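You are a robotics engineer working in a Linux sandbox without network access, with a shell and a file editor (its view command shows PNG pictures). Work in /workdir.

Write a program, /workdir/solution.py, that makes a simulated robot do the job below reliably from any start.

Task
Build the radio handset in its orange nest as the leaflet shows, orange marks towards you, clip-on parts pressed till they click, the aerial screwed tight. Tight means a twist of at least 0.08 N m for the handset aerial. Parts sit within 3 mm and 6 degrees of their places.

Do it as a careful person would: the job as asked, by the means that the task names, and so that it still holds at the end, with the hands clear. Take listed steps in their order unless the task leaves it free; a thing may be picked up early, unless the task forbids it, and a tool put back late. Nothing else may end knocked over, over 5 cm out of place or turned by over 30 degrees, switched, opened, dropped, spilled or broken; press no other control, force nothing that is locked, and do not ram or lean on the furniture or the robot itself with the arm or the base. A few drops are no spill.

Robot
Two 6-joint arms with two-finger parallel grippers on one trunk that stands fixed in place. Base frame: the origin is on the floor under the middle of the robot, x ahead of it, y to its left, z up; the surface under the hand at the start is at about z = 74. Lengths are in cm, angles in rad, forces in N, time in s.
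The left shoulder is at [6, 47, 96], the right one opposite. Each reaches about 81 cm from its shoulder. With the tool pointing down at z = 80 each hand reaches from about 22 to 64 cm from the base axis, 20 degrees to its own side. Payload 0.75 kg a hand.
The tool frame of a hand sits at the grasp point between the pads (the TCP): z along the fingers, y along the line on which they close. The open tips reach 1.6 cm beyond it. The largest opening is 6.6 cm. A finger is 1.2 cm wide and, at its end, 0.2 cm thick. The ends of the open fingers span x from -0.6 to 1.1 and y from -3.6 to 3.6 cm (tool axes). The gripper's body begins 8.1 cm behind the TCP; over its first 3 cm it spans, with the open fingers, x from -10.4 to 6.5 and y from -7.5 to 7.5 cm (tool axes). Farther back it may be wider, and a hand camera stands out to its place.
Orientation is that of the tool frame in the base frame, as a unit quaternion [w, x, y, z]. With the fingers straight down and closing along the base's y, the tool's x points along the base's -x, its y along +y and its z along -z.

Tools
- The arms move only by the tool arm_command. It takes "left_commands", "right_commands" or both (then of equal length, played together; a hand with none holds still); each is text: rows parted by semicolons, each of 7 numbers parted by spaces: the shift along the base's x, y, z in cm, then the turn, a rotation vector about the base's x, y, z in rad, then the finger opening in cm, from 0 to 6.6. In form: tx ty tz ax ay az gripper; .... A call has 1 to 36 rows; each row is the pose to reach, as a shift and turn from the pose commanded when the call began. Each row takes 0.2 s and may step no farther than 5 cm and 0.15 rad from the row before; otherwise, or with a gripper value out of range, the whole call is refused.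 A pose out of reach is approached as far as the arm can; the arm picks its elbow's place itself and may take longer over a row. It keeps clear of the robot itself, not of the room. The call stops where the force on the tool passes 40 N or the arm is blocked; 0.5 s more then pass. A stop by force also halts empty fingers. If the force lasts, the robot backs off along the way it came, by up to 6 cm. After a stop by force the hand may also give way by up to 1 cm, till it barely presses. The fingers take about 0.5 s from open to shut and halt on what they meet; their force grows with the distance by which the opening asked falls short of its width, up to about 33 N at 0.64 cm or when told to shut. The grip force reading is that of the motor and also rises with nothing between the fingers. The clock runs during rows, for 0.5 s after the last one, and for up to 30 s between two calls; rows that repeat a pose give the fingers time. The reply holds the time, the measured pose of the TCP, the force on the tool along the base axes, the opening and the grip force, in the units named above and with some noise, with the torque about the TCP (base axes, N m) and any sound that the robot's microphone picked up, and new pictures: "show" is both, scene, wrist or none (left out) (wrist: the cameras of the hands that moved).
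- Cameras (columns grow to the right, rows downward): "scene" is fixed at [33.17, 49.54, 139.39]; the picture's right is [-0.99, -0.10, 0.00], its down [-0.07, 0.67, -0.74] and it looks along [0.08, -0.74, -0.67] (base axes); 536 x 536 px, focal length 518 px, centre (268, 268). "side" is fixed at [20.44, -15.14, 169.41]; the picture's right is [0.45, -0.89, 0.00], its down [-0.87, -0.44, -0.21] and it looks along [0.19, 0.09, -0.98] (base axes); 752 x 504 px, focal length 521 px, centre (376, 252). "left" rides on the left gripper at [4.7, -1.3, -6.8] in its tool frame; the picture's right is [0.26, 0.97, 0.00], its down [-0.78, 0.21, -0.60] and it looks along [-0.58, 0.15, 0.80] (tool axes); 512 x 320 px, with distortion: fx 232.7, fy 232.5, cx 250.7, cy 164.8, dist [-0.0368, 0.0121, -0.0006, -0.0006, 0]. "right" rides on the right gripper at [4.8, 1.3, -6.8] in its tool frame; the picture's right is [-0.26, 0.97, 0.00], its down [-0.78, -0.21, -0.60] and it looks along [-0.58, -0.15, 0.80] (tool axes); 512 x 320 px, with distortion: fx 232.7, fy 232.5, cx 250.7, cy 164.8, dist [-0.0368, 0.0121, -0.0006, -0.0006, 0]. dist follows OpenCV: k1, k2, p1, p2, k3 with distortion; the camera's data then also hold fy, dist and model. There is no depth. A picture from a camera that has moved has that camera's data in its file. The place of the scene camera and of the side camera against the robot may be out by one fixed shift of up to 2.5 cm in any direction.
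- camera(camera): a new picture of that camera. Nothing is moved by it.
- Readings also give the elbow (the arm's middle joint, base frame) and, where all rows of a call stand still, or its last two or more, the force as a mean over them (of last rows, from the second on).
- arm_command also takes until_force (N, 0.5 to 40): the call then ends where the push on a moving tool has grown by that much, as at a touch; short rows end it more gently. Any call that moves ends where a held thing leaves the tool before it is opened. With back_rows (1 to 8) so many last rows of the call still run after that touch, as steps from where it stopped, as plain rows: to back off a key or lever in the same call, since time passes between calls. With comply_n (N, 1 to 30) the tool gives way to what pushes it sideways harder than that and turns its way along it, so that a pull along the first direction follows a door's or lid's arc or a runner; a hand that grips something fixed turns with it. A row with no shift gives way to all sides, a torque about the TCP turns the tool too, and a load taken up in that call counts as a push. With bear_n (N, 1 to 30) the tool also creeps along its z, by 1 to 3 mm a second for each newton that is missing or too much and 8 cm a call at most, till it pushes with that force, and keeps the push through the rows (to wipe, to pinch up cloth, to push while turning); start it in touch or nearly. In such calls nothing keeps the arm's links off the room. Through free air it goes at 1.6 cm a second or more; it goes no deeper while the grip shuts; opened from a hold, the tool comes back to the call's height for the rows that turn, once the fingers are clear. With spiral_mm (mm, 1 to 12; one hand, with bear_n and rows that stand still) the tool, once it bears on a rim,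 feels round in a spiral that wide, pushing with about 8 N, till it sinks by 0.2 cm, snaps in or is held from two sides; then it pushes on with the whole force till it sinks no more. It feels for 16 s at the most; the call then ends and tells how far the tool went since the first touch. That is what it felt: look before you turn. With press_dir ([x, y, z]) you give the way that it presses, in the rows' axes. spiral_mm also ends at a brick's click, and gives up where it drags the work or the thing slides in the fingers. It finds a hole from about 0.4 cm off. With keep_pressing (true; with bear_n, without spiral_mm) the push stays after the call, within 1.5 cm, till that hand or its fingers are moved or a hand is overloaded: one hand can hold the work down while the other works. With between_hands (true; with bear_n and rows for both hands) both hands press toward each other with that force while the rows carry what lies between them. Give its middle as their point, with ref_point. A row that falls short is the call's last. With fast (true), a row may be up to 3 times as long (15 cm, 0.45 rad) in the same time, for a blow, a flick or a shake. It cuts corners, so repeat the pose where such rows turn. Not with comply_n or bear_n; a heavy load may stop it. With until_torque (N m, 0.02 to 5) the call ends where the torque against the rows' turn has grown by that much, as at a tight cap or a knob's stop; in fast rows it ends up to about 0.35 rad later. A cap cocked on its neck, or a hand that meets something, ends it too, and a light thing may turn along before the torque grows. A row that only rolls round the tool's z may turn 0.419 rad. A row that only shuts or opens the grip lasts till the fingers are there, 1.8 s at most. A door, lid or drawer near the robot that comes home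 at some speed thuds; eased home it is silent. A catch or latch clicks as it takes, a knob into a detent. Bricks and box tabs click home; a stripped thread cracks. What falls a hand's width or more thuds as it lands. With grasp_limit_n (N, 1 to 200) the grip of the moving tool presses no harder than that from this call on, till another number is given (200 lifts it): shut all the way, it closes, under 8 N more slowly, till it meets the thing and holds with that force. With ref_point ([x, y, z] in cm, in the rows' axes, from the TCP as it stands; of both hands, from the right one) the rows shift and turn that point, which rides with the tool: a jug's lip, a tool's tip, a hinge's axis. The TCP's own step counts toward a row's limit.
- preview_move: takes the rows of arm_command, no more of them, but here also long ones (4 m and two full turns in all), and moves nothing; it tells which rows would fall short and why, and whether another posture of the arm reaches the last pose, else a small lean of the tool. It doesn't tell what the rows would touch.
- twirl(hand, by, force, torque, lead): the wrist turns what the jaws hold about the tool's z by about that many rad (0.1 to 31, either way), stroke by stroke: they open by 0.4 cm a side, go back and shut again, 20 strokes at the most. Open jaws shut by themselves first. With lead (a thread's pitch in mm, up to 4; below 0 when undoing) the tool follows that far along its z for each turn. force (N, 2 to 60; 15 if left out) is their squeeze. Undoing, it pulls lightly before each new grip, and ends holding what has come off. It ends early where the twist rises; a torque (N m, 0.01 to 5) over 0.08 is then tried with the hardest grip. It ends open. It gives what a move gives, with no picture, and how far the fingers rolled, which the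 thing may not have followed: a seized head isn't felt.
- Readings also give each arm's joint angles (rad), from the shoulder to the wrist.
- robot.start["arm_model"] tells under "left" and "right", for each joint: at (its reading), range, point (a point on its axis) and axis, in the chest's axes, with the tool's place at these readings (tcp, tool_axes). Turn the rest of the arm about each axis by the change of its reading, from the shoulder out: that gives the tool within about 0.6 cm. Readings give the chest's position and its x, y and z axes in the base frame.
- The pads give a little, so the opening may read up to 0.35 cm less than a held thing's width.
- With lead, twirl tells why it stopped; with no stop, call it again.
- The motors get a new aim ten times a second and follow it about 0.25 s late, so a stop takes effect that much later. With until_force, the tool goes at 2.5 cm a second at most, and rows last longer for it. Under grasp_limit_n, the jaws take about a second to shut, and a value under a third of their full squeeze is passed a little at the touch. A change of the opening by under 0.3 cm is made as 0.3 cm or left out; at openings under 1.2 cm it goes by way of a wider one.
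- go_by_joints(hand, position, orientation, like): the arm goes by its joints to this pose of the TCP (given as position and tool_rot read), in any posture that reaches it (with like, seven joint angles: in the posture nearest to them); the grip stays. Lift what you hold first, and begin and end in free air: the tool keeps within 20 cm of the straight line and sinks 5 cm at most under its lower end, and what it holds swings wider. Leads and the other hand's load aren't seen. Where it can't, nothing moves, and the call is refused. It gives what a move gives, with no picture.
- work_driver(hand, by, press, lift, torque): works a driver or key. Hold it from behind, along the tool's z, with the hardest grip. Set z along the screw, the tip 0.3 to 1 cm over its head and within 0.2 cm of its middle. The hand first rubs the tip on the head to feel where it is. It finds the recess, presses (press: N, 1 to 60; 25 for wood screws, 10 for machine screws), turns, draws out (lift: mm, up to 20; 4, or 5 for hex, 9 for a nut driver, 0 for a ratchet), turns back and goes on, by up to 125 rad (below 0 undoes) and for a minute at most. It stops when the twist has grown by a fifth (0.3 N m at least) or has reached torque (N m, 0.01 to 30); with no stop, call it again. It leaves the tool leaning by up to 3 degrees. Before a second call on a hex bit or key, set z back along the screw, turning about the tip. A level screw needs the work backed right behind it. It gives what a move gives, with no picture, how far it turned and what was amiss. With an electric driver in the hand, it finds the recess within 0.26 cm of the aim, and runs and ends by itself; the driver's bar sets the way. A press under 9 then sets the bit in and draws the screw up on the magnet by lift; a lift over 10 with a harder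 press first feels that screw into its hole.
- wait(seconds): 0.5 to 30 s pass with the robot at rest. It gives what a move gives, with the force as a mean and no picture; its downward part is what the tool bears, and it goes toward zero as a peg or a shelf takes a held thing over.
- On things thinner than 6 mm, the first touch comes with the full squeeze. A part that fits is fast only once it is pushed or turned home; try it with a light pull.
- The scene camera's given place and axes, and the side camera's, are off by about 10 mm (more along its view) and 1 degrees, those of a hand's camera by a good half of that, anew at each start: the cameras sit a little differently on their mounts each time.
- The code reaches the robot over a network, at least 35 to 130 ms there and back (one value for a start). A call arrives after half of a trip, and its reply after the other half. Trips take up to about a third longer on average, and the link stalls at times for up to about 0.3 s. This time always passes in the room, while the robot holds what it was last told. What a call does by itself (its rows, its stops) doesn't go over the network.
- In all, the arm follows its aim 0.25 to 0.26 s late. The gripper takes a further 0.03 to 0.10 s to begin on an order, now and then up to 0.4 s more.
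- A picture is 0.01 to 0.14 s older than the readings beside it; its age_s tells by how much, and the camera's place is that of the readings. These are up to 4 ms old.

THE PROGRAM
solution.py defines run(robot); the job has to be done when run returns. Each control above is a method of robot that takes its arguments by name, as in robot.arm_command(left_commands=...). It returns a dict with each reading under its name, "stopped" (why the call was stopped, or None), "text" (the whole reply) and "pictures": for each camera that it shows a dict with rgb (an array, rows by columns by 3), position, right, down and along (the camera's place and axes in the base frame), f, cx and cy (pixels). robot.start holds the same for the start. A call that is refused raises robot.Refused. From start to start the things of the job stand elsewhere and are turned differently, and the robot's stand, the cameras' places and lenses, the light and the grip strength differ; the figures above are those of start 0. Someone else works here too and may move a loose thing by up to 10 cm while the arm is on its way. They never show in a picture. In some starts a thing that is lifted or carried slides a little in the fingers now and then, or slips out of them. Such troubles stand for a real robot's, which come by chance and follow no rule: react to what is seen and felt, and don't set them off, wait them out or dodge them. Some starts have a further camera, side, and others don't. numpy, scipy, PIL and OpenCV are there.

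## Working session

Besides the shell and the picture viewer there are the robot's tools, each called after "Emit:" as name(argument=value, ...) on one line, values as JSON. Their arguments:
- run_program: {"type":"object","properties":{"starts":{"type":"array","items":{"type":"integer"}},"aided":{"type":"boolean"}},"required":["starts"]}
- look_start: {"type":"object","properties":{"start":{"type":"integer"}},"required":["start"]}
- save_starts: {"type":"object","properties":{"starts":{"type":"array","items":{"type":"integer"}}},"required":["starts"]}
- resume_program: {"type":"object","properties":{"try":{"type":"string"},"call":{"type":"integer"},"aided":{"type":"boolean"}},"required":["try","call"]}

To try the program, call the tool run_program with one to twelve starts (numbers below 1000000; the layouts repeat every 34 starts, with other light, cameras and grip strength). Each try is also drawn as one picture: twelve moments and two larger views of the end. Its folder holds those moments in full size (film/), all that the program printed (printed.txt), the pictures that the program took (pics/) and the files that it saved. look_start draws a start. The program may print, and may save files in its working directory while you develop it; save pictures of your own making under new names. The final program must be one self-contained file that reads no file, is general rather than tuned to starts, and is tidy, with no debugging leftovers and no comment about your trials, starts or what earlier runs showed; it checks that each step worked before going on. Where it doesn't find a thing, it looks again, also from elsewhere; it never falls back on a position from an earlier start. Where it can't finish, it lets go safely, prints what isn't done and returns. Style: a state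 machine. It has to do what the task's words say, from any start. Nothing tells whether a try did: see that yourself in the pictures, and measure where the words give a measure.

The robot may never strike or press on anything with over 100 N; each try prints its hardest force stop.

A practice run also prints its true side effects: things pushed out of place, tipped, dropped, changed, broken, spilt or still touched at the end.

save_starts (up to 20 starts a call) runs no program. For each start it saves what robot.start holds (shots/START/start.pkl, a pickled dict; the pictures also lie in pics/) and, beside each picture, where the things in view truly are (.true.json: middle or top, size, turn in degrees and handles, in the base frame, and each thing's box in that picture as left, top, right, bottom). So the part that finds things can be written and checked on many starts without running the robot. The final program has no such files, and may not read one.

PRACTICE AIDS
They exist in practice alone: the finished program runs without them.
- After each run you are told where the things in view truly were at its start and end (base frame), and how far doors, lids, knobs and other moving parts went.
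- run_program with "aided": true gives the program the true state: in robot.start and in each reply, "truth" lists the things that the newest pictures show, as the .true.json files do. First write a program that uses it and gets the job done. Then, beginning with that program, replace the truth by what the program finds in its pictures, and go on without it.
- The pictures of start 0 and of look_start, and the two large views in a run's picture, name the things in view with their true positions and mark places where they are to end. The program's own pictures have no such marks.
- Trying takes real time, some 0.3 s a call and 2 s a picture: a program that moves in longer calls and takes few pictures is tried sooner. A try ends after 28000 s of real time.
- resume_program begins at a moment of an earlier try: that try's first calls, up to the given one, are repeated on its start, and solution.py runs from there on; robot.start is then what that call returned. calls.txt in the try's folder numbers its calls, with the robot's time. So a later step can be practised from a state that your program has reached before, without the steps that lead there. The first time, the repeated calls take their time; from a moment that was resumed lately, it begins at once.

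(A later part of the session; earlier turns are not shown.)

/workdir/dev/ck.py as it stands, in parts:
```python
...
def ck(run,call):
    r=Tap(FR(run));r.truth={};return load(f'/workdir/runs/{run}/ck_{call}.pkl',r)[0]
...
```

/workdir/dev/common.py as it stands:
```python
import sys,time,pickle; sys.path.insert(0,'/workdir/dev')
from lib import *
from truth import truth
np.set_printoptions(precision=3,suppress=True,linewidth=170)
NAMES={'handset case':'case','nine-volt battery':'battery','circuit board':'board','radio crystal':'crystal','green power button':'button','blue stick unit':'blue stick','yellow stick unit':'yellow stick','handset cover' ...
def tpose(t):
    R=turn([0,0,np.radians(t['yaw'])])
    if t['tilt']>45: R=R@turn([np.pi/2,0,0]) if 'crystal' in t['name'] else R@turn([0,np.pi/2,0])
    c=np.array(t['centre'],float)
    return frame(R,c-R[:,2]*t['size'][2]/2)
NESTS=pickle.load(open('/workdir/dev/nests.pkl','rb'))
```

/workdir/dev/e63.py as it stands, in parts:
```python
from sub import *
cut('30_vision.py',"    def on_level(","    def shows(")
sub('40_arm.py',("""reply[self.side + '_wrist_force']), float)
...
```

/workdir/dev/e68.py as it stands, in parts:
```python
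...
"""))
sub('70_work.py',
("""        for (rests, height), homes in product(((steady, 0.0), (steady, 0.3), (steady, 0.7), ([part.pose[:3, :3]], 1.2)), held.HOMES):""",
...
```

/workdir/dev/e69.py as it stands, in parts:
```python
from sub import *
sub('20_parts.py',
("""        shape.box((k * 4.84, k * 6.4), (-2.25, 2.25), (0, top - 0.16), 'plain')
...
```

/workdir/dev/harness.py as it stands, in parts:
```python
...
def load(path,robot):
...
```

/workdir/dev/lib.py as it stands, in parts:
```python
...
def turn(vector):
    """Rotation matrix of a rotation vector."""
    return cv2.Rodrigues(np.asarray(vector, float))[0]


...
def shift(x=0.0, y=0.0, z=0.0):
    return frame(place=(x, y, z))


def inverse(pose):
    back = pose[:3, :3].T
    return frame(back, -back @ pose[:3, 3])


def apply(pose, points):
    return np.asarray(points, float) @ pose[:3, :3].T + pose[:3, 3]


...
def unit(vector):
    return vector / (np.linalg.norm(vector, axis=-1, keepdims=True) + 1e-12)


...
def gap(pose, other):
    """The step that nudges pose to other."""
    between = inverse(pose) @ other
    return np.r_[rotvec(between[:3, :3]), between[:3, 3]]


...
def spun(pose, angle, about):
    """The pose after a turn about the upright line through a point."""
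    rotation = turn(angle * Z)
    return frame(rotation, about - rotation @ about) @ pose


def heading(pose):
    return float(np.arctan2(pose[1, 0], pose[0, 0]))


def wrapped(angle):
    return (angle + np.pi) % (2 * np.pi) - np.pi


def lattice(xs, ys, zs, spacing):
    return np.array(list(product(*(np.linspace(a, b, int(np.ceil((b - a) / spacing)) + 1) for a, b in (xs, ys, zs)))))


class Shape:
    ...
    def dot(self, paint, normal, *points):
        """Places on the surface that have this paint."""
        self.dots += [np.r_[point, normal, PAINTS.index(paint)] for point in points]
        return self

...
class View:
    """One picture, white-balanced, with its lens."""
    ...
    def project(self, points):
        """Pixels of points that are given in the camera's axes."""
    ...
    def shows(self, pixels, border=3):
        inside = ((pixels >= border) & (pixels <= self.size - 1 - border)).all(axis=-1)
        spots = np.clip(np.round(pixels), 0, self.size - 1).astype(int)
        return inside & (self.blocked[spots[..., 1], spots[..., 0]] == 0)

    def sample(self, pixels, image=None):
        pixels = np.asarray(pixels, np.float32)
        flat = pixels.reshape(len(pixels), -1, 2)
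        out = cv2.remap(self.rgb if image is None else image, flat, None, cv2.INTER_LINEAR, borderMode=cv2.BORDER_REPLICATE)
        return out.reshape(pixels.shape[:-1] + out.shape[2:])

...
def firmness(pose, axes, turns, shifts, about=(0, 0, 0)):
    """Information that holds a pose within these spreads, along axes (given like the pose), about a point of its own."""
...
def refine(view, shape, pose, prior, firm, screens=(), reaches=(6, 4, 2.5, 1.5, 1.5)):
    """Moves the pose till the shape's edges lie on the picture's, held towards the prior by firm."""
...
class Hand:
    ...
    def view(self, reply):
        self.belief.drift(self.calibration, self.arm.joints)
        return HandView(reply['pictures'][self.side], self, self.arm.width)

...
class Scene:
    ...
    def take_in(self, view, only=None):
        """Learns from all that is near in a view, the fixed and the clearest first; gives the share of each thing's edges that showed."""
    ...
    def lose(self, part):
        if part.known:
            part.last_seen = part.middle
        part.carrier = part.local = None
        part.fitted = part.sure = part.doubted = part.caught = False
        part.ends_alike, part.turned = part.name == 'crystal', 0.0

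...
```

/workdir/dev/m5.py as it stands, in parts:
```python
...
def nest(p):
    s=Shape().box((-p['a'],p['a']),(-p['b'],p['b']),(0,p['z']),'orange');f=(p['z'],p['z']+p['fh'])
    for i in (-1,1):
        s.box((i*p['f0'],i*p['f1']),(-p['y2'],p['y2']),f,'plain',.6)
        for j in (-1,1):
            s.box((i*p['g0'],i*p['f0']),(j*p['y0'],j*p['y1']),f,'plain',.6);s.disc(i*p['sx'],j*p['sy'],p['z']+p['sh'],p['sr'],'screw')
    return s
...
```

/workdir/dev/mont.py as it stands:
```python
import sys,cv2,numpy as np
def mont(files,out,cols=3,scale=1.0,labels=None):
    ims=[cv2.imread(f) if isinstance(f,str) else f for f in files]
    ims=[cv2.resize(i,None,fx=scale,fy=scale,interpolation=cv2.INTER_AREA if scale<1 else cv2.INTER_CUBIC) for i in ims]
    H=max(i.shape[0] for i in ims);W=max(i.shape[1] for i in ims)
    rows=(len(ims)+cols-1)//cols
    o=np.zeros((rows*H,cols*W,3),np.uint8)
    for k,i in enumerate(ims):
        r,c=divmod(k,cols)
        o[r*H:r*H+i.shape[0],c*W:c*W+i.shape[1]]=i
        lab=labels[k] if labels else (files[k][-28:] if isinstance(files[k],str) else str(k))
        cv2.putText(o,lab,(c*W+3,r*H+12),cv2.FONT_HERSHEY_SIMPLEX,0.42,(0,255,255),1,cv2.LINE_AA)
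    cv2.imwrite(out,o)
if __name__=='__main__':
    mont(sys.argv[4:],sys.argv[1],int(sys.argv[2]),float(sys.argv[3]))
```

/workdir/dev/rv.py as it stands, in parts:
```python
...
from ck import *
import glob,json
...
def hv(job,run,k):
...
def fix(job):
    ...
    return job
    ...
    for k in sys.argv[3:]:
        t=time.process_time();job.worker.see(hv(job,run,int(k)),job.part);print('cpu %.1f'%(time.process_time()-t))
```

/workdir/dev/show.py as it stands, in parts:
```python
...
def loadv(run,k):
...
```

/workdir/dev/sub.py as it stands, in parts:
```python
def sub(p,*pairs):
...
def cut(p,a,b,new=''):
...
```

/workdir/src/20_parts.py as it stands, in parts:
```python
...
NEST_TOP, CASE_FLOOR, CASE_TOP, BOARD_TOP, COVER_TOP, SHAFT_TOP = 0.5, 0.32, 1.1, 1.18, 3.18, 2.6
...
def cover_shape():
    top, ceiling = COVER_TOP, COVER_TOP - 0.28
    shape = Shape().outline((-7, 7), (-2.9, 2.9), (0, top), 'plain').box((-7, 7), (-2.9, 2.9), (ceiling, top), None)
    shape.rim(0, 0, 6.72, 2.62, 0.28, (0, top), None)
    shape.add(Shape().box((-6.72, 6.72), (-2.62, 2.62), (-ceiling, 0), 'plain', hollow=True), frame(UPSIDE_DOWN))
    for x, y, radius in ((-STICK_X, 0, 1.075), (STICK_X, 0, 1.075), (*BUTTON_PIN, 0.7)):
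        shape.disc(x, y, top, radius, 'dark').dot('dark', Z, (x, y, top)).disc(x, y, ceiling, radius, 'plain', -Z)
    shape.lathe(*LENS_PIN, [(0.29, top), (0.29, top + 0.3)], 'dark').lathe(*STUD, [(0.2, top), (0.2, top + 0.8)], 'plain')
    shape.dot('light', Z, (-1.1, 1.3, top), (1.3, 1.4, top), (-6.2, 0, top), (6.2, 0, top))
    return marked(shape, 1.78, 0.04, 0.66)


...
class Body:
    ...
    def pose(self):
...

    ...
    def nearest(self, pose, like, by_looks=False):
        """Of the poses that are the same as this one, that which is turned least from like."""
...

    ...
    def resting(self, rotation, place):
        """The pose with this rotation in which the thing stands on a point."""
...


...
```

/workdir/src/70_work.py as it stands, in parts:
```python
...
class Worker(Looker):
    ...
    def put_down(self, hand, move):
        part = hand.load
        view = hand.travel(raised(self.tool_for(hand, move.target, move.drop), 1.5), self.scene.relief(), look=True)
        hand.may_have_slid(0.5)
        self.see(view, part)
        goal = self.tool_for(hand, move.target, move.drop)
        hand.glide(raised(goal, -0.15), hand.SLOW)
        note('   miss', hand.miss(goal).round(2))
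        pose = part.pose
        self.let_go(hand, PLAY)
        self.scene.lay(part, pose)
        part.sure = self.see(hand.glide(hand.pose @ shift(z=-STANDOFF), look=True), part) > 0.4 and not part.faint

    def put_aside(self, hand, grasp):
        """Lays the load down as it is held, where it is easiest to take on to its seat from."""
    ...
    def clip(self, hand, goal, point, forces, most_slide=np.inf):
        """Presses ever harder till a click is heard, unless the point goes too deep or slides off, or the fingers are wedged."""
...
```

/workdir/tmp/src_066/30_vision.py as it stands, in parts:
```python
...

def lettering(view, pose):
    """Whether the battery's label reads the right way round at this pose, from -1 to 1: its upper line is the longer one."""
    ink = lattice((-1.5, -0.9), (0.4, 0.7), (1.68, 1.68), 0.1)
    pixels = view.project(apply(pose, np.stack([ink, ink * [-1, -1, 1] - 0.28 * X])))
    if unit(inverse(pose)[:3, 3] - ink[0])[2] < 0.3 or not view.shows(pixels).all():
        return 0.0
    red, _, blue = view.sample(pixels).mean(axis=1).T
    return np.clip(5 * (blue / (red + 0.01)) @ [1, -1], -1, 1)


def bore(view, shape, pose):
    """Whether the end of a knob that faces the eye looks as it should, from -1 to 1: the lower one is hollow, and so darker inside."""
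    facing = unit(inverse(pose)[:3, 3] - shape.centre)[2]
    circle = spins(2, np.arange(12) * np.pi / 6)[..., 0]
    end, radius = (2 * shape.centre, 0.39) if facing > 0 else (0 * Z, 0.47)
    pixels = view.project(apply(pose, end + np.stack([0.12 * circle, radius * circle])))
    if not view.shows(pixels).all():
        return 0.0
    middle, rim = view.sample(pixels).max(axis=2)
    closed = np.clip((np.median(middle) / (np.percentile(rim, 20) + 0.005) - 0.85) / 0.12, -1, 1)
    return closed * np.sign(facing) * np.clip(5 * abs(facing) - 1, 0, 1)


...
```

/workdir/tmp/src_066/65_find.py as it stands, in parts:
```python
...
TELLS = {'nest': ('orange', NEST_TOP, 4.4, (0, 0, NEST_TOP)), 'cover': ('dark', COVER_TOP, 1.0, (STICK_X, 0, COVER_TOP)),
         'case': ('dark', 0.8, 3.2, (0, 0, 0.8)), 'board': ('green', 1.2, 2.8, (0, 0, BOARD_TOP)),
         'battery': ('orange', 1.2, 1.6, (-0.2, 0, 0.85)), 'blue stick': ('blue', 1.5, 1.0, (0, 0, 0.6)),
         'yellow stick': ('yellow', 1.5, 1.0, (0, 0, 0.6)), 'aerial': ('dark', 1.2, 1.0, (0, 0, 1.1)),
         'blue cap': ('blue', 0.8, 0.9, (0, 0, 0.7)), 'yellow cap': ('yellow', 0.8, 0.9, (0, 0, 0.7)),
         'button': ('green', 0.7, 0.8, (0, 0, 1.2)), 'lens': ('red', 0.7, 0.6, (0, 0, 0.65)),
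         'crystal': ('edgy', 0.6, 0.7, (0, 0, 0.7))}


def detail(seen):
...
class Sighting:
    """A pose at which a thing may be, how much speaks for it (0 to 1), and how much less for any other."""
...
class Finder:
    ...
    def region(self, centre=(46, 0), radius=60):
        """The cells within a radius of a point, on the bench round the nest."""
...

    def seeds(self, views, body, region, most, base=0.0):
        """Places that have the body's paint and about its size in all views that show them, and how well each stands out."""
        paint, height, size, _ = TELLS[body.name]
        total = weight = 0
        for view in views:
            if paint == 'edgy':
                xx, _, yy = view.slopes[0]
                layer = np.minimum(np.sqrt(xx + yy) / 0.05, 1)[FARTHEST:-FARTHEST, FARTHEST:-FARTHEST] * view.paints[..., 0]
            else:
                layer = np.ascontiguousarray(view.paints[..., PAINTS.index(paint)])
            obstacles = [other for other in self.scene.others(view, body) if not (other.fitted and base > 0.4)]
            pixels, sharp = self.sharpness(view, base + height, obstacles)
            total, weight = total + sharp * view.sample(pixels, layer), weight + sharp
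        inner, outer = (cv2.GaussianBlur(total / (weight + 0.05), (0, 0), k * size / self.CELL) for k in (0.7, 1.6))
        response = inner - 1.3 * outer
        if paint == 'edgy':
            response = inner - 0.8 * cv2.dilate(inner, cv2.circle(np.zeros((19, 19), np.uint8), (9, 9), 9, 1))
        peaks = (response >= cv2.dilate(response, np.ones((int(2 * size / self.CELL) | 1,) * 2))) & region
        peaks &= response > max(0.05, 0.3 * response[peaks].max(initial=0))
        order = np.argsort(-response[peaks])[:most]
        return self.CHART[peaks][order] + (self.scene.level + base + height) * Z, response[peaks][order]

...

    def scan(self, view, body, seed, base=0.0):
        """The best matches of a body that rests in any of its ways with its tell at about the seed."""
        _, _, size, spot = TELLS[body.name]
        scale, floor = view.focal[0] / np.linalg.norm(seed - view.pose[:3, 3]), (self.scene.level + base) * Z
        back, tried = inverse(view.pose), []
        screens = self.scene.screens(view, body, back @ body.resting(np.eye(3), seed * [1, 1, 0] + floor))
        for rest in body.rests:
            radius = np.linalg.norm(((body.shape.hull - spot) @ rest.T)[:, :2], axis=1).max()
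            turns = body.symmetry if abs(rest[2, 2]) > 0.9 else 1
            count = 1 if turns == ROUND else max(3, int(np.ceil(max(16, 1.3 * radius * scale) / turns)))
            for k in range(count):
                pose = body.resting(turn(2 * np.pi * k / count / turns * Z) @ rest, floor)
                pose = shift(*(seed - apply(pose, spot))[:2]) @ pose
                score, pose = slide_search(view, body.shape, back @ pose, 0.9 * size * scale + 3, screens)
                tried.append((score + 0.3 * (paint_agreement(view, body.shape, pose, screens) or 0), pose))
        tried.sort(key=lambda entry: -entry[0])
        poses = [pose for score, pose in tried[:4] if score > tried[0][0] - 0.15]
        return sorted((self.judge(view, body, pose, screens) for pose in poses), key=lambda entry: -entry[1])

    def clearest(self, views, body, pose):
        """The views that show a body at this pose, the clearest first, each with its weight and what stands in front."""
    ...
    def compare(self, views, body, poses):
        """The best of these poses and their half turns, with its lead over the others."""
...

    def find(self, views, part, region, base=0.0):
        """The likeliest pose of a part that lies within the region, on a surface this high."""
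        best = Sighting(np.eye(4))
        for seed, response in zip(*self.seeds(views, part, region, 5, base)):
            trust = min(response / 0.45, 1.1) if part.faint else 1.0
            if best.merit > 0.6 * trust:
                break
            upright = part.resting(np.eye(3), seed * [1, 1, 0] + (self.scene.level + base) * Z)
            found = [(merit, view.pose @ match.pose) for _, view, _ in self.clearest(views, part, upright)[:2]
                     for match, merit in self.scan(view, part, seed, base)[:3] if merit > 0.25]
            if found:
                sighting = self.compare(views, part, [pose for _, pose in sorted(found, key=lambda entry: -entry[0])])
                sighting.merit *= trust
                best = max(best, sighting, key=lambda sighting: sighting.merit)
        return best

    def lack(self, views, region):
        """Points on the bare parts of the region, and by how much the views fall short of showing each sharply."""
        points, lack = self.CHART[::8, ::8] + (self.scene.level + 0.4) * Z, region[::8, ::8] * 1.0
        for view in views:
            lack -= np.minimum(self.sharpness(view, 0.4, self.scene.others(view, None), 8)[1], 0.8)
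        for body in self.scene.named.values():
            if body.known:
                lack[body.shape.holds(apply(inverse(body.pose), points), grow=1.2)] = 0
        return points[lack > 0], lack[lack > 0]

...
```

```bash
cd /workdir && cat dev/ck.py dev/cv1.py dev/zz.py dev/pm.py; cat runs/068_start163/notes.txt | grep -v '\[v' | cut -c1-170 | tail -90
```

```text
from harness import *
class FR:
    Refused=ValueError
    def __init__(s,run): s.start=pickle.load(open(f'/workdir/runs/{run}/start.pkl','rb'))
def ck(run,call):
    r=Tap(FR(run));r.truth={};return load(f'/workdir/runs/{run}/ck_{call}.pkl',r)[0]
lib.note=print
from show import *
import json
run='067_start1006';sh=cover_shape();rest=kit()[7].falls[0];cov=kit()[7]
st=pickle.load(open('/workdir/shots/20/start.pkl','rb'))
ims=[];labs=[];out={}
def lv(k):
    f=glob.glob(f'/workdir/runs/{run}/pics/{k:03d}_*.png')[0];j=json.load(open(f[:-4]+'.json'));j['rgb']=np.array(Image.open(f).convert('RGB'))
    v=View(j);d=(cv2.GaussianBlur(v.rgb.max(2),(0,0),1)<.3).astype('u1');d=cv2.morphologyEx(d,cv2.MORPH_OPEN,np.ones((17,17),'u1'));v.blocked=cv2.dilate(d,np.ones((9,9),'u1'));return v
for f in sorted(glob.glob(f'/workdir/runs/{run}/pics/*.png')):
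    k=int(f.split('/')[-1][:3])
    if k<299 or k>360: continue
    v=lv(k);T=cov.resting(turn(-np.pi/2*Z)@rest,np.array([38.9,15.4,74]));P=inverse(v.told)@T
    c=apply(P,sh.centre)
    if c[2]<5 or not v.shows(v.project(c),30): continue
    best=None
    for T in (T,spun(T,np.pi,np.array([38.9,15.4,74]))):
      for z in(.94,1,1.06):
        P=inverse(v.told)@T;P=shift(*(c*(z-1)))@P;s,Q=slide_search(v,sh,P,40)
        m=refine(v,sh,Q,Q,firmness(Q,np.eye(3),.08,1.5),(),(10,7,5,3,2,1.5,1.5))
        if best is None or m.count>best[0].count: best=m,T
    m,T=best;print(k,round(np.linalg.norm(c)),round(m.share,2),round(m.count),heading(T));out[k]=m.pose
    if len(ims)<12: ims.append(viz.overlay(v,[(sh,m.pose)],1.0));labs.append(str(k))
mont(ims,'/workdir/tmp/a.png',3,labels=labs);pickle.dump(out,open('/workdir/tmp/cv1.pkl','wb'))
from show import *
run=sys.argv[1];ims=[]
for a in sys.argv[2:]:
    k,n=a.split(':');d,v=loadv(run,int(k));P=d['post'][n];sh=SH[n]
    px=v.project(apply(P,sh.hull));c=(px.min(0)+px.max(0))/2;r=np.ptp(px,axis=0).max()/2+8;s=200/r
    M=np.array([[s,0,200-s*c[0]],[0,s,200-s*c[1]]])
    im=cv2.warpAffine(viz.bgr(v),M,(400,400),flags=cv2.INTER_CUBIC);ims.append(im)
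mont(ims,'/workdir/tmp/a.png',4,labels=sys.argv[2:])
import sys,glob
from PIL import Image
sys.path.insert(0,'/workdir/dev')
from mont import mont
import numpy as np
run=sys.argv[1];ks=[int(x) for x in sys.argv[2:]]
fs=[f for k in ks for f in sorted(glob.glob(f'/workdir/runs/{run}/pics/{k:03d}_*.png'))]
mont([f for f in fs],'/workdir/tmp/a.png',3,labels=[f.split('/')[-1] for f in fs])
   see board:0.76 cover:0.58 button:0.92 | [0.   0.   0.   0.   0.01 0.02]
   miss [ 0.03 -0.07 -0.02]
   width 4.49 of 4.6 miss [ 0.15 -0.05 -0.01] 32.9
   see board:0.61 | [ 0.01  0.   -0.   -0.05 -0.    0.07]
   see board:0.60 nest:0.54 yellow cap:0.96 blue stick:0.95 | [-0.   -0.    0.   -0.02 -0.01 -0.  ]
   miss [0.04 0.04 0.09]
   see nest:0.76 board:0.71 blue stick:0.83 button:0.89 yellow cap:0.94 battery:0.74 crystal:0.79 | [-0.    0.   -0.01  0.03 -0.1  -0.03]
   truth [38.7, 16.0, 80.4] 60.0 90 [39.6 16.  80.8]
== FLIP board call 84 t 397 cpu 192
   plan [('left', 5.5, -38, array([ 0.,  0., -1.]))]
   see nest:0.75 board:0.77 cover:0.82 battery:0.82 blue stick:0.72 lens:0.85 | [-0.01  0.    0.   -0.01  0.05 -0.08]
   miss [-0.04 -0.01  0.01]
   width 4.49 of 4.6 miss [-0.01  0.07  0.06] 33.0
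   see nest:0.71 board:0.84 battery:0.96 cover:0.68 blue stick:0.63 lens:0.93 | [ 0.01 -0.   -0.01  0.13  0.02  0.04]
   see nest:0.83 aerial:0.86 case:0.76 button:0.93 board:0.69 | [-0.    0.03  0.01 -0.49 -0.02  0.13]
   miss [ 0.08 -0.17  0.06]
   see nest:0.84 board:0.77 aerial:0.86 case:0.70 button:0.87 cover:0.80 | [-0.    0.    0.    0.12 -0.01 -0.03]
   truth [52.8, 22.9, 74.8] 75.0 180 [53.7 22.9 75.2]
   see nest:0.72 board:0.91 battery:0.86 cover:0.58 button:0.96 case:0.60 blue stick:0.84 | [-0.    0.    0.   -0.07 -0.01  0.  ]
   see board:0.75 nest:0.62 battery:0.80 button:0.72 | [ 0.   -0.    0.   -0.03  0.04  0.02]
   see nest:0.81 cover:0.85 board:0.78 button:0.89 | [-0.    0.    0.    0.03 -0.01 -0.  ]
   saved 97
== FLIP cover call 97 t 449 cpu 209
   see nest:0.78 cover:0.80 | [-0.    0.   -0.    0.01 -0.04 -0.  ]
   inspect cover 0.8 0.85 0.41 [-0.01  0.   -0.01  0.03 -0.05 -0.04]
   plan [('left', 13.9, -53, array([0., 0., 1.]))]
   see blue cap:0.97 cover:0.19 | [-0.  0. -0.  0.  0. -0.]
>>  the cover is not where it was
== FLIP cover call 100 t 493 cpu 247
   plan [('left', 13.8, -53, array([0., 0., 1.]))]
   see blue cap:0.97 cover:0.18 | [-0.  0. -0.  0.  0. -0.]
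>>  the cover is not where it was
== FLIP cover call 102 t 526 cpu 277
   plan [('left', 13.8, -53, array([0., 0., 1.]))]
   see blue cap:0.97 cover:0.18 | [-0.  0. -0.  0.  0. -0.]
>>  the cover is not where it was
== FLIP cover call 104 t 557 cpu 305
   plan [('left', 13.8, -53, array([0., 0., 1.]))]
   see blue cap:0.97 cover:0.13 | [-0. -0. -0.  0.  0. -0.]
>>  the cover is not where it was
   see nest:0.77 cover:0.05 | [-0.  0.  0. -0.  0. -0.]
   see nest:0.82 board:0.66 cover:0.03 | [ 0. -0. -0.  0.  0.  0.]
   see nest:0.78 case:0.67 yellow stick:0.77 aerial:0.89 cover:0.03 | [ 0. -0.  0. -0.  0. -0.]
   saved 111
== FLIP blue stick call 111 t 618 cpu 340
   see nest:0.58 blue stick:0.67 lens:0.96 yellow cap:0.92 | [ 0.    0.01  0.    0.03 -0.01 -0.01]
   inspect blue stick 0.67 0.69 0.6 [-0.    0.01  0.01  0.05 -0.17 -0.05]
   plan [('left', 0.6, 14, array([ 0. ,  0.9, -0.5]))]
   see nest:0.82 battery:0.90 blue stick:0.84 lens:0.97 yellow cap:0.94 button:0.87 | [-0.   -0.    0.   -0.05  0.01  0.05]
   miss [-0.1   0.01 -0.01]
   width 2.47 of 2.6 miss [-0.11  0.19 -0.1 ] 33.5
   see nest:0.77 battery:0.91 yellow cap:0.96 blue stick:0.93 lens:0.92 | [-0.   -0.   -0.   -0.05  0.02  0.15]
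   see board:0.68 blue stick:0.87 battery:0.77 button:0.92 | [ 0.    0.   -0.   -0.    0.01 -0.  ]
   miss [-0.01  0.16 -0.12]
   see board:0.74 blue stick:0.79 nest:0.62 button:0.87 battery:0.80 | [-0.01 -0.   -0.    0.09 -0.04 -0.05]
   truth [43.7, 19.2, 75.0] -30.0 120 [44.5 19.1 75.3]
== FLIP blue stick call 122 t 655 cpu 353
   plan [('left', 0.3, -1, array([ 0. ,  0.9, -0.5]))]
   see board:0.75 nest:0.65 blue stick:0.87 button:0.75 yellow cap:0.98 battery:0.79 cover:0.25 | [ 0.   -0.    0.    0.03  0.03  0.02]
   miss [-0.03 -0.04 -0.04]
   width 2.47 of 2.6 miss [-0.02  0.07 -0.06] 32.8
   see board:0.77 blue stick:0.97 nest:0.88 button:0.70 battery:0.74 cover:0.12 | [ 0.   -0.03  0.   -0.04  0.03  0.02]
   see board:0.77 yellow cap:0.94 button:0.89 blue stick:0.95 battery:0.86 | [ 0.   -0.   -0.   -0.    0.01 -0.01]
   miss [-0.05  0.2  -0.04]
   see blue stick:0.89 board:0.72 nest:0.59 button:0.90 yellow cap:0.91 battery:0.85 | [ 0.   -0.    0.    0.1  -0.02 -0.05]
   truth [38.7, 22.2, 75.0] -90.0 120 [39.5 22.2 75.3]
== FLIP blue stick call 132 t 680 cpu 364
   plan [('left', 0.3, 1, array([ 0. ,  0.9, -0.5]))]
   see battery:0.91 blue stick:0.75 button:0.74 board:0.62 | [ 0.   -0.   -0.    0.01 -0.01 -0.01]
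   miss [0.05 0.07 0.01]
   width 2.47 of 2.6 miss [ 0.14 -0.05 -0.  ] 33.6
   see battery:0.96 button:0.72 blue stick:0.65 | [-0.01 -0.   -0.    0.07  0.02  0.04]
   see board:0.80 blue stick:0.76 button:0.73 battery:0.69 crystal:0.71 | [-0.   -0.04  0.    0.13 -0.   -0.02]
   miss [0.06 0.02 0.02]
   see board:0.82 battery:0.94 nest:0.79 blue stick:0.71 button:0.80 crystal:0.73 | [-0.01 -0.    0.    0.02  0.06  0.07]
   truth [38.7, 22.0, 75.0] -165.0 120 [39.6 22.  75.3]
== FLIP blue stick call 142 t 710 cpu 374
   plan [('left', 0.3, 1, array([ 0. ,  0.9, -0.5]))]
   see board:0.81 nest:0.78 blue stick:0.76 battery:0.75 button:0.78 crystal:0.69 | [ 0.01 -0.   -0.    0.01  0.01  0.01]
   miss [-0.04  0.11  0.01]
   width 2.5 of 2.6 miss [-0.03  0.11 -0.01] 33.3
   see board:0.80 battery:0.82 blue stick:0.73 button:0.75 crystal:0.70 | [-0.01 -0.04  0.    0.13  0.01 -0.09]
   see board:0.72 battery:0.85 button:0.79 blue stick:0.71 | [ 0.   -0.01  0.    0.07  0.   -0.01]
   miss [0.01 0.16 0.1 ]
   see board:0.84 battery:0.79 button:0.84 blue stick:0.71 crystal:0.74 | [ 0.   -0.   -0.    0.01 -0.02  0.03]
   truth [38.7, 23.1, 75.0] -180.0 120 [39.6 23.1 75.3]
   see board:0.83 nest:0.82 battery:0.82 blue stick:0.74 button:0.85 cover:0.25 | [-0.   -0.    0.   -0.01  0.01 -0.  ]
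   see blue stick:0.92 battery:0.78 button:0.91 board:0.62 | [ 0.    0.   -0.   -0.02 -0.01  0.01]
   see board:0.79 battery:0.91 blue stick:0.82 button:0.81 | [ 0.   -0.   -0.   -0.01  0.   -0.  ]
   saved 155
```

```bash
cd /workdir/dev && export OPENBLAS_NUM_THREADS=1 && python3 zz.py 068_start163 22:battery 45:battery 46:battery 47:battery 70:case 71:case 95:board 96:board 153:"blue stick" 154:"blue stick" 155:"blue stick" 155:battery
```

```text
(no output)
```

View /workdir/tmp/a.png

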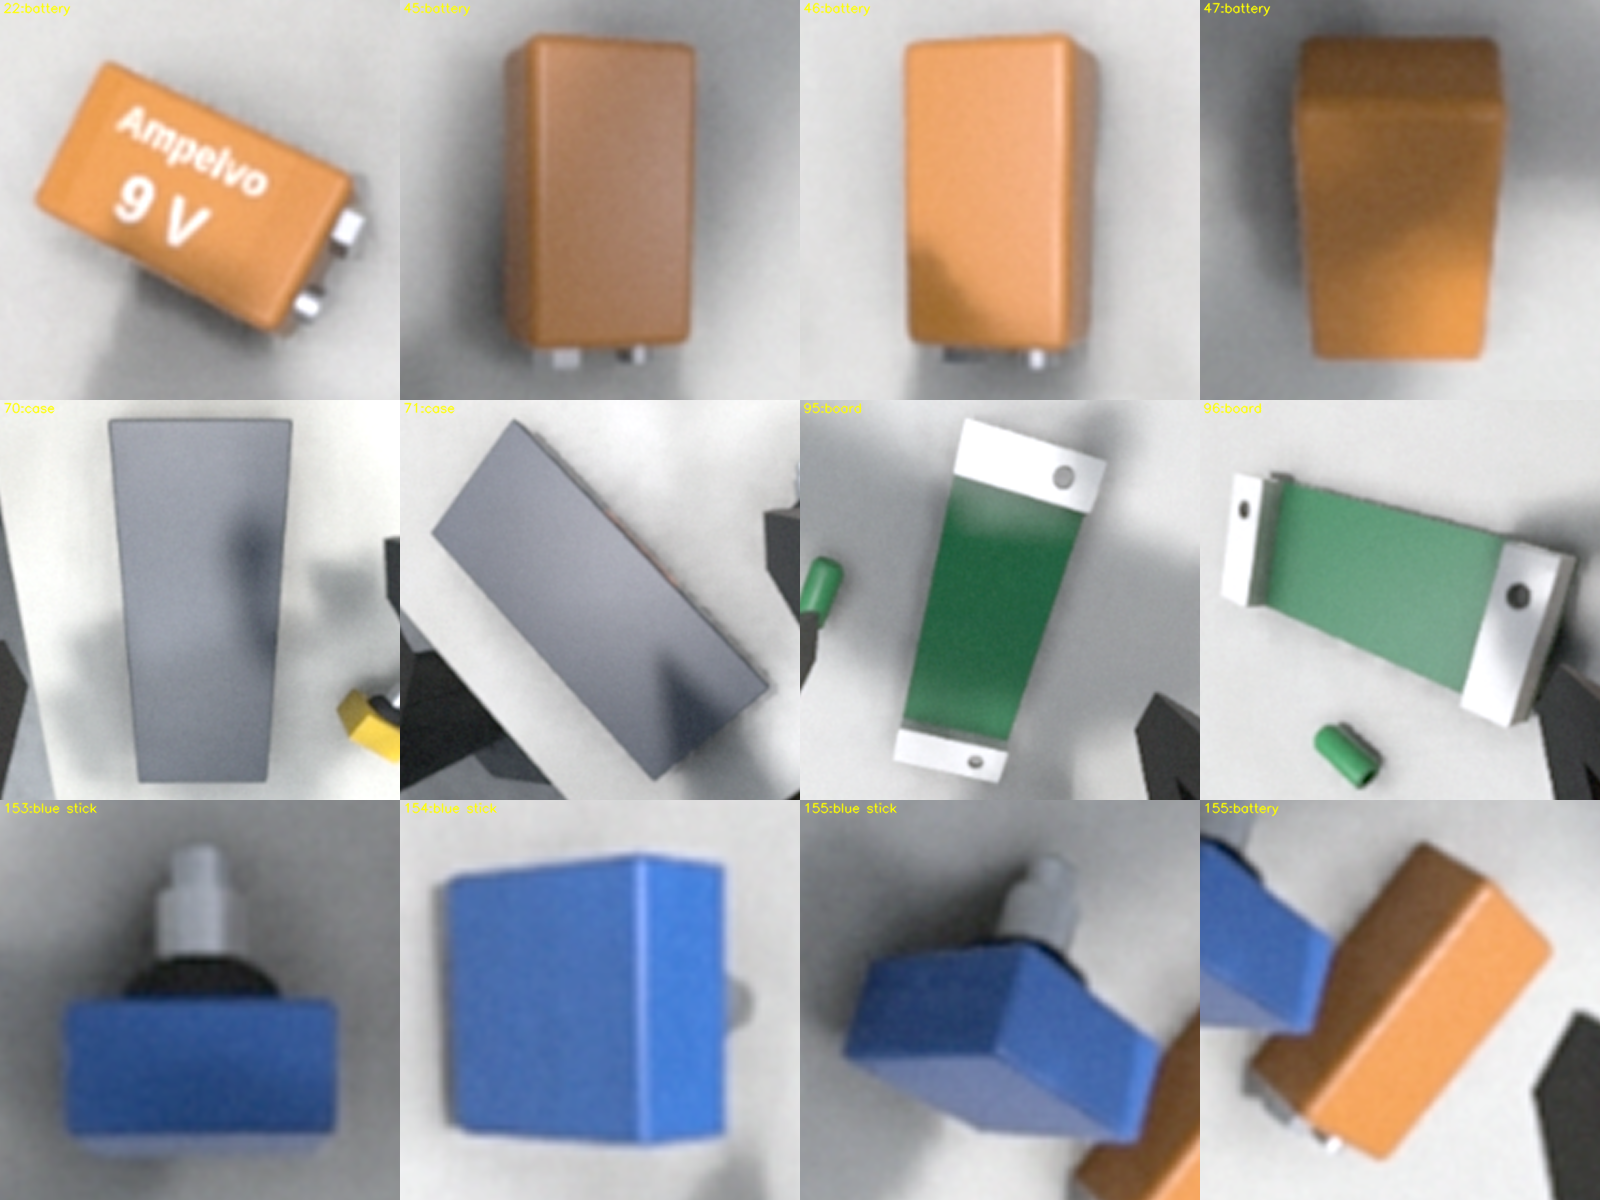

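```bash
cd /workdir/dev && export OPENBLAS_NUM_THREADS=1 && cat show.py | head -30; cat > ink.py <<'E'
from show import *
import random,os
random.seed(1)
fs=[f for f in glob.glob('/workdir/runs/0[3-6]*/v*.pkl')]
fs=[f for f in fs if int(os.path.basename(f)[1:-4])<60 or '068_' in f]
random.shuffle(fs);fs=[f for f in fs if '068_' in f]+[f for f in fs if '068_' not in f][:1500]
out=[]
for f in fs:
    d=pickle.load(open(f,'rb'))
    if d['merits'].get('battery',0)<.55 or d['held']: continue
    P=d['post']['battery'];up=unit(inverse(P)[:3,3]-[0,0,.85])[2]
    if abs(up)<.3: continue
    run=f.split('/')[-2];k=int(os.path.basename(f)[1:-4])
    try: d,v=loadv(run,k)
    except Exception as e: continue
    z=1.68 if up>0 else .05
    px=v.project(apply(P,lattice((-1.5,1.2),(-.7,.7),(z,z),.1)))
    if not v.shows(px).all(): continue
    r,g,b=v.sample(px).T
    q=b/(r+.01);a=np.percentile(q,[15,90])
    out.append((run,k,up,np.linalg.norm(P[:3,3]),a[1]-a[0],a[0]))
    if len(out)>330: break
o=np.array([x[2:] for x in out])
print(len(o))
for nm,m in(('up',o[:,0]>0),('down',o[:,0]<0)):
    print(nm,m.sum(),np.percentile(o[m,2],[0,1,5,50,95,100]).round(2))
for x in sorted([x for x in out if x[2]>0],key=lambda x:x[4])[:12]: print(x[0],x[1],np.round(x[2:],2))
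for x in sorted([x for x in out if x[2]<0],key=lambda x:-x[4])[:5]: print(x[0],x[1],np.round(x[2:],2))
E
time python3 ink.py
```

```text
from common import *
import viz,glob
from PIL import Image
from mont import mont
def loadv(run,k):
    d=pickle.load(open(f'/workdir/runs/{run}/v{k:03d}.pkl','rb'))
    import json
    f=min(glob.glob(f'/workdir/runs/{run}/pics/*_{d["side"]}.json'),key=lambda f:np.abs(np.subtract(json.load(open(f))['position'],d['meta']['position'])).sum()+1e-4*abs(int(f.split('/')[-1].split('_')[0])-1.1*k))[:-4]+'png'
    v=View({**d['meta'],'rgb':np.array(Image.open(f).convert('RGB'))});block_fingers(v,d['mount'],d['width']);return d,v
SH={'nest':nest_shape(),**{p.name:p.shape for p in kit()}}
def draw(d,v,s=2,key='post',crop=None):
    it=[(SH[n],P,[(SH[m],Q) for m,Q in d[key].items() if m!=n and apply(Q,SH[m].hull)[:,2].min()>.5]) for n,P in d[key].items() if d['merits'].get(n) is not None]
    return viz.overlay(v,it,s,crop)
if __name__=='__main__':
    a=sys.argv[1:];raw='raw' in a;zoom='zoom' in a;ks=[int(x) for x in a[1:] if x.isdigit()];ims=[]
    for k in ks:
        d,v=loadv(a[0],k);s=3 if zoom else 1.5 if len(ks)<=4 else 1
        crop=(150,50,360,230) if zoom else None
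        im=viz.overlay(v,[],s,crop) if raw else draw(d,v,s,'prior' if 'prior' in a else 'post',crop=crop);ims.append(im)
    mont(ims,'/workdir/tmp/a.png',2 if len(ks)<=4 else 3,labels=[str(k) for k in ks])
183
up 169 [0.24 0.29 0.34 0.47 0.55 0.61]
down 14 [0.02 0.02 0.02 0.06 0.19 0.21]
038_start37 33 [ 0.32 22.64  0.24  0.31]
032_start0 22 [ 0.48 39.83  0.26  0.28]
053_start128 24 [ 0.65 29.98  0.3   0.27]
053_start111 25 [ 0.56 34.66  0.31  0.28]
049_start111 25 [ 0.56 34.68  0.33  0.28]
040_start72 22 [ 0.72 26.98  0.33  0.27]
040_start87 23 [ 0.59 32.82  0.33  0.24]
044_start97 23 [ 0.5  38.69  0.33  0.24]
058_start132 53 [ 0.64 27.44  0.34  0.27]
061_start133 22 [ 0.54 35.56  0.35  0.26]
053_start114 24 [ 0.69 28.3   0.36  0.22]
049_start114 24 [ 0.68 28.33  0.36  0.22]
068_start163 133 [-0.77 15.37  0.21  0.44]
068_start163 152 [-0.86 13.89  0.18  0.27]
068_start163 44 [-0.93 12.84  0.16  0.33]
068_start163 45 [-0.94 14.24  0.11  0.43]
068_start163 153 [-0.89 14.33  0.08  0.23]
real	0m25.035s
user	0m14.884s
sys	0m2.128s
```

```bash
cd /workdir/dev && export OPENBLAS_NUM_THREADS=1 && python3 - <<'E'
from sub import *
cut('30_vision.py','def lettering(view, pose):','def bore(view, shape, pose):','''def lettering(view, pose):
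    """Whether the battery looks as it should, from -1.5 to 1: only its top has print, of which the upper line is the longer one."""
    facing = unit(inverse(pose)[:3, 3] - 0.85 * Z)[2]
    ink = lattice((-1.5, -0.9), (0.4, 0.7), (0, 0), 0.1)
    areas = ink, ink * [-1, -1, 1] - 0.28 * X, lattice((-1.5, 1.2), (-0.7, 0.7), (0, 0), 0.1)
    pixels = [view.project(apply(pose, area + (1.68 if facing > 0 else 0.05) * Z)) for area in areas]
    if abs(facing) < 0.3 or not view.shows(np.vstack(pixels)).all():
        return 0.0
    upper, lower, label = (blue / (red + 0.01) for red, _, blue in (view.sample(spots).T for spots in pixels))
    printed = np.clip((np.ptp(np.percentile(label, [15, 90])) - 0.22) / 0.08, -1.5, 1.5)
    return min(printed, np.clip(5 * (upper.mean() - lower.mean()), -1, 1)) if facing > 0 else min(-printed, 1)


''')
sub('20_parts.py',("    shape.dot('light', Z, (-1.1, 1.3, top), (1.3, 1.4, top), (-6.2, 0, top), (6.2, 0, top))\n",
"    shape.dot('light', Z, (-1.1, 1.3, top), (1.3, 1.4, top), (-6.2, 0, top), (6.2, 0, top)).dot('plain', -Z, (0, 0, ceiling))\n"))
sub('70_work.py',("> 0.4 and not part.faint\n\n    def put_aside","> 0.4\n        part.sure &= not part.faint and part.last_seen is None\n\n    def put_aside"))
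sub('65_find.py',
("         'crystal': ('edgy', 0.6, 0.7, (0, 0, 0.7))}\n","         'crystal': ('edgy', 0.6, 0.7, (0, 0, 0.7))}\nFALLEN_TELLS = {**TELLS, 'cover': ('edgy', 2.5, 3.2, (0, 0, COVER_TOP / 2))}\n"),
("def seeds(self, views, body, region, most, base=0.0):","def seeds(self, views, body, region, most, base=0.0, fallen=False):"),
("        paint, height, size, _ = TELLS[body.name]\n","        paint, height, size, _ = (FALLEN_TELLS if fallen else TELLS)[body.name]\n"),
("        if paint == 'edgy':\n            response = inner - 0.8 * cv2.dilate(inner, cv2.circle(np.zeros((19, 19), np.uint8), (9, 9), 9, 1))\n",
 "        if body.faint:\n            response = inner - 0.8 * cv2.dilate(inner, cv2.circle(np.zeros((19, 19), np.uint8), (9, 9), 9, 1))\n"),
("        response = inner - 1.3 * outer\n","        response = inner - (0.6 if paint == 'edgy' else 1.3) * outer\n"),
("    def scan(self, view, body, seed, base=0.0):\n        \"\"\"The best matches of a body that rests in any of its ways with its tell at about the seed.\"\"\"\n        _, _, size, spot = TELLS[body.name]\n",
 "    def scan(self, view, body, seed, base=0.0, fallen=False):\n        \"\"\"The best matches of a body that rests in any of its ways with its tell at about the seed.\"\"\"\n        _, _, size, spot = (FALLEN_TELLS if fallen else TELLS)[body.name]\n"),
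("        for rest in body.rests:\n","        for rest in body.falls if fallen else body.rests:\n"),
)
cut('65_find.py','    def find(self, views, part, region, base=0.0):','    def lack(self','''    def find_lying(self, views, part, region, base, fallen):
        best = Sighting(np.eye(4))
        for seed, response in zip(*self.seeds(views, part, region, 5, base, fallen)):
            trust = min(response / 0.45, 1.1) if part.faint else 1.0
            if best.merit > 0.6 * trust:
                break
            upright = part.resting(np.eye(3), seed * [1, 1, 0] + (self.scene.level + base) * Z)
            found = [(merit, view.pose @ match.pose) for _, view, _ in self.clearest(views, part, upright)[:2]
                     for match, merit in self.scan(view, part, seed, base, fallen)[:3] if merit > 0.25]
            if found:
                sighting = self.compare(views, part, [pose for _, pose in sorted(found, key=lambda entry: -entry[0])])
                sighting.merit *= trust
                best = max(best, sighting, key=lambda sighting: sighting.merit)
        return best

    def find(self, views, part, region, base=0.0):
        """The likeliest pose of a part within the region, on a surface this high. One that has been lost may have fallen over."""
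        best = self.find_lying(views, part, region, base, fallen=False)
        if best.merit < 0.7 and part.falls and part.last_seen is not None:
            best = max(best, self.find_lying(views, part, region, base, fallen=True), key=lambda sighting: sighting.merit)
        return best

''')
E
cd .. && ./build.sh && cd dev && cat > ft.py <<'E'
from rv import *
run='068_start163'
for name,ks in(('battery',[45,46,47]),('battery',[46]),('case',[70,71,72]),('case',[70]),('board',[95,96,97]),('board',[96]),('blue stick',[153,154,155]),('blue stick',[154]),('blue stick',[153])):
    job=fix(ck(run,{'battery':47,'case':72,'board':97,'blue stick':155}[name]));p=job.scene.named[name];T=p.pose
    vs=[hv(job,run,k) for k in ks]
    for v in vs: job.scene.take_in(v)
    job.scene.lose(p);t=time.process_time();F=job.worker.finder;R=F.region(p.last_seen+[3,2,0],15)
    a=F.find_lying(vs,p,R,0,False);s=F.find(vs,p,R)
    print(name,ks,'usual %.2f'%a.merit,a.pose[2,:3].round(1),'best %.2f lead %.2f'%(s.merit,s.lead),gap(p.nearest(s.pose,T),T).round(2),'cpu %.1f'%(time.process_time()-t))
E
python3 ft.py 2>&1 | grep -v '^   '
```

```text
battery [45, 46, 47] usual 0.49 [ 0. -0.  1.] best 0.80 lead 0.10 [-0.03 -0.    0.   -0.1  -0.08 -0.15] cpu 11.7
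battery [46] usual 0.46 [0. 0. 1.] best 0.78 lead 0.10 [-0.03 -0.    0.   -0.01 -0.01 -0.03] cpu 5.1
case [70, 71, 72] usual 0.00 [0. 0. 1.] best 0.66 lead 0.20 [-0.06  0.    0.    0.06 -0.2   0.02] cpu 41.0
case [70] usual 0.00 [0. 0. 1.] best 0.45 lead 0.00 [-0.   -0.    0.   -2.99 -0.   -0.01] cpu 9.6
board [95, 96, 97] usual 0.00 [0. 0. 1.] best 0.66 lead 0.28 [-0.    0.01  0.    0.1  -0.15  0.01] cpu 19.8
board [96] usual 0.00 [0. 0. 1.] best 0.67 lead 0.38 [-0.    0.01  0.    0.09 -0.05  0.1 ] cpu 9.6
blue stick [153, 154, 155] usual 0.24 [ 0.  1. -0.] best 0.73 lead 0.54 [-0.   -0.   -0.    0.19  0.09 -0.03] cpu 10.1
blue stick [154] usual 0.00 [0. 0. 1.] best 0.91 lead 0.70 [-0.   -0.    0.    0.06  0.01 -0.05] cpu 3.3
blue stick [153] usual 0.36 [-0.  1. -0.] best 0.71 lead 0.47 [ 0.    0.02  0.    0.05 -0.01  0.  ] cpu 3.9
```

```bash
cd /workdir/dev && export OPENBLAS_NUM_THREADS=1 && cat > ft2.py <<'E'
from rv import *
from show import mont,viz
run='067_start1006';fits=pickle.load(open('/workdir/tmp/cv1.pkl','rb'))
job=fix(ck('068_start163',21));sc=job.scene;F=job.worker.finder;cov=sc.named['cover'];sh=cov.shape
for p in sc.parts: sc.lose(p)
sc.nest.local=shift(46,0,74);sc.others=lambda v,b:[]
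T0=cov.resting(turn(-np.pi/2*Z)@cov.falls[0],np.array([38.9,15.4,74]))
def lv(k):
    f=glob.glob(f'/workdir/runs/{run}/pics/{k:03d}_*.png')[0];j=json.load(open(f[:-4]+'.json'));j['rgb']=np.array(Image.open(f).convert('RGB'))
    v=View(j);d=(cv2.GaussianBlur(v.rgb.max(2),(0,0),1)<.3).astype('u1');d=cv2.morphologyEx(d,cv2.MORPH_OPEN,np.ones((17,17),'u1'));v.blocked=cv2.dilate(d,np.ones((9,9),'u1'))
    m=refine(v,sh,fits[k],fits[k],firmness(fits[k],np.eye(3),.08,1.5));v.share=m.share
    A=v.told@m.pose;v.flip=abs(wrapped(heading(A)-heading(T0)))>1.5;v.fit=m.pose;v.hand=None;return v
V={k:lv(k) for k in fits};print({k:(round(v.share,2),int(v.flip),round(np.linalg.norm(v.fit[:3,3]))) for k,v in V.items()})
V={k:v for k,v in V.items() if v.share>.68};fl=np.mean([v.flip for v in V.values()])>.5
T=spun(T0,np.pi,np.array([38.9,15.4,74])) if fl else T0
V={k:v for k,v in V.items() if v.flip==fl}
for v in V.values(): v.pose=T@inverse(v.fit)
ks=list(V);print(ks);R=F.region(np.array([42,10,74]),17)
for sel in [ks[i:i+1] for i in range(0,len(ks),2)][:5]+[ks[i:i+3] for i in range(0,len(ks),3)][:3]:
    vs=[V[k] for k in sel];t=time.process_time()
    s,r=F.seeds(vs,cov,R,5,0,True);print(sel,'seeds',[(tuple((a-apply(T,sh.centre))[:2].round(1)),round(float(b),2)) for a,b in zip(s,r)])
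    s=F.find(vs,cov,R);print('    best %.2f lead %.2f'%(s.merit,s.lead),gap(s.pose,T).round(2),'cpu %.1f'%(time.process_time()-t),flush=True)
E
time python3 ft2.py 2>&1 | sed 's/np.float64//g' | cut -c1-400
```

```text
{299: ((0.79), 0, 11), 301: ((0.64), 0, 19), 302: ((0.51), 0, 21), 303: ((0.8), 0, 19), 305: ((0.71), 0, 20), 306: ((0.83), 0, 19), 307: ((0.67), 0, 28), 316: ((0.75), 0, 47), 319: ((0.72), 0, 20), 321: ((0.84), 0, 19), 322: ((0.67), 0, 28), 324: ((0.68), 1, 31), 335: ((0.63), 0, 56), 337: ((0.77), 0, 20), 339: ((0.67), 1, 23), 340: ((0.85), 0, 20), 342: ((0.63), 1, 30), 355: ((0.74), 0, 20), 356:
[299, 303, 305, 306, 316, 319, 321, 337, 340, 355, 357]
[299] seeds [(((-1.1), (-6.2)), 0.25), (((-1.1), (-0.4)), 0.23), (((8.9), (-17.6)), 0.12), (((12.6), (-0.9)), 0.1)]
    best 0.70 lead 0.29 [-0.  0.  0. -0. -0.  0.] cpu 37.4
[305] seeds [(((-0.9), (4.8)), 0.32), (((-1.1), (-4.6)), 0.3), (((-10.4), (-9.6)), 0.15)]
    best 0.75 lead 0.31 [ 0.   -0.03 -0.01  0.24 -0.01  0.08] cpu 16.4
[316] seeds [(((0.6), (-11.4)), 0.35), (((0.4), (0.3)), 0.29), (((10.4), (-15.2)), 0.28), (((12.1), (-3.2)), 0.21), (((-7.6), (-15.2)), 0.15)]
    best 0.29 lead 0.00 [  2.27   0.32  -2.09  -4.46 -12.21  15.08] cpu 18.8
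[321] seeds [(((-0.6), (-4.9)), 0.31), (((-0.9), (3.6)), 0.26), (((-8.9), (-15.9)), 0.16), (((14.6), (-3.6)), 0.11), (((4.9), (-17.9)), 0.1)]
    best 0.58 lead 0.05 [ 0.   -0.    0.   -0.26  0.28 -0.97] cpu 39.0
[340] seeds [(((-0.6), (-4.4)), 0.3), (((-1.4), (6.1)), 0.24), (((12.6), (-1.2)), 0.13)]
    best 0.61 lead 0.07 [-0.01  0.03  0.   -0.25  0.01 -0.13] cpu 15.6
[299, 303, 305] seeds [(((-0.4), (5.1)), 0.28), (((-0.9), (-4.6)), 0.27), (((17.1), (-7.2)), 0.2), (((9.4), (-3.4)), 0.17), (((9.4), (-12.2)), 0.15)]
    best 0.58 lead 0.16 [ 0.   -0.03 -0.01  0.24 -0.01  0.08] cpu 75.8
[306, 316, 319] seeds [(((-0.6), (5.1)), 0.32), (((10.1), (-15.2)), 0.29), (((-0.6), (-4.9)), 0.29), (((-8.9), (-16.4)), 0.16), (((-9.1), (-10.2)), 0.15)]
    best 0.74 lead 0.18 [ 0.01 -0.04 -0.01  0.24 -0.    0.04] cpu 24.2
[321, 337, 340] seeds [(((-0.6), (5.1)), 0.29), (((-0.6), (-4.9)), 0.29), (((-9.1), (-16.4)), 0.15), (((-9.1), (-9.9)), 0.15), (((4.6), (-18.6)), 0.09)]
    best 0.74 lead 0.19 [ 0.   -0.03 -0.01  0.19 -0.    0.04] cpu 39.7
real	4m34.499s
user	4m33.417s
sys	0m0.906s
```

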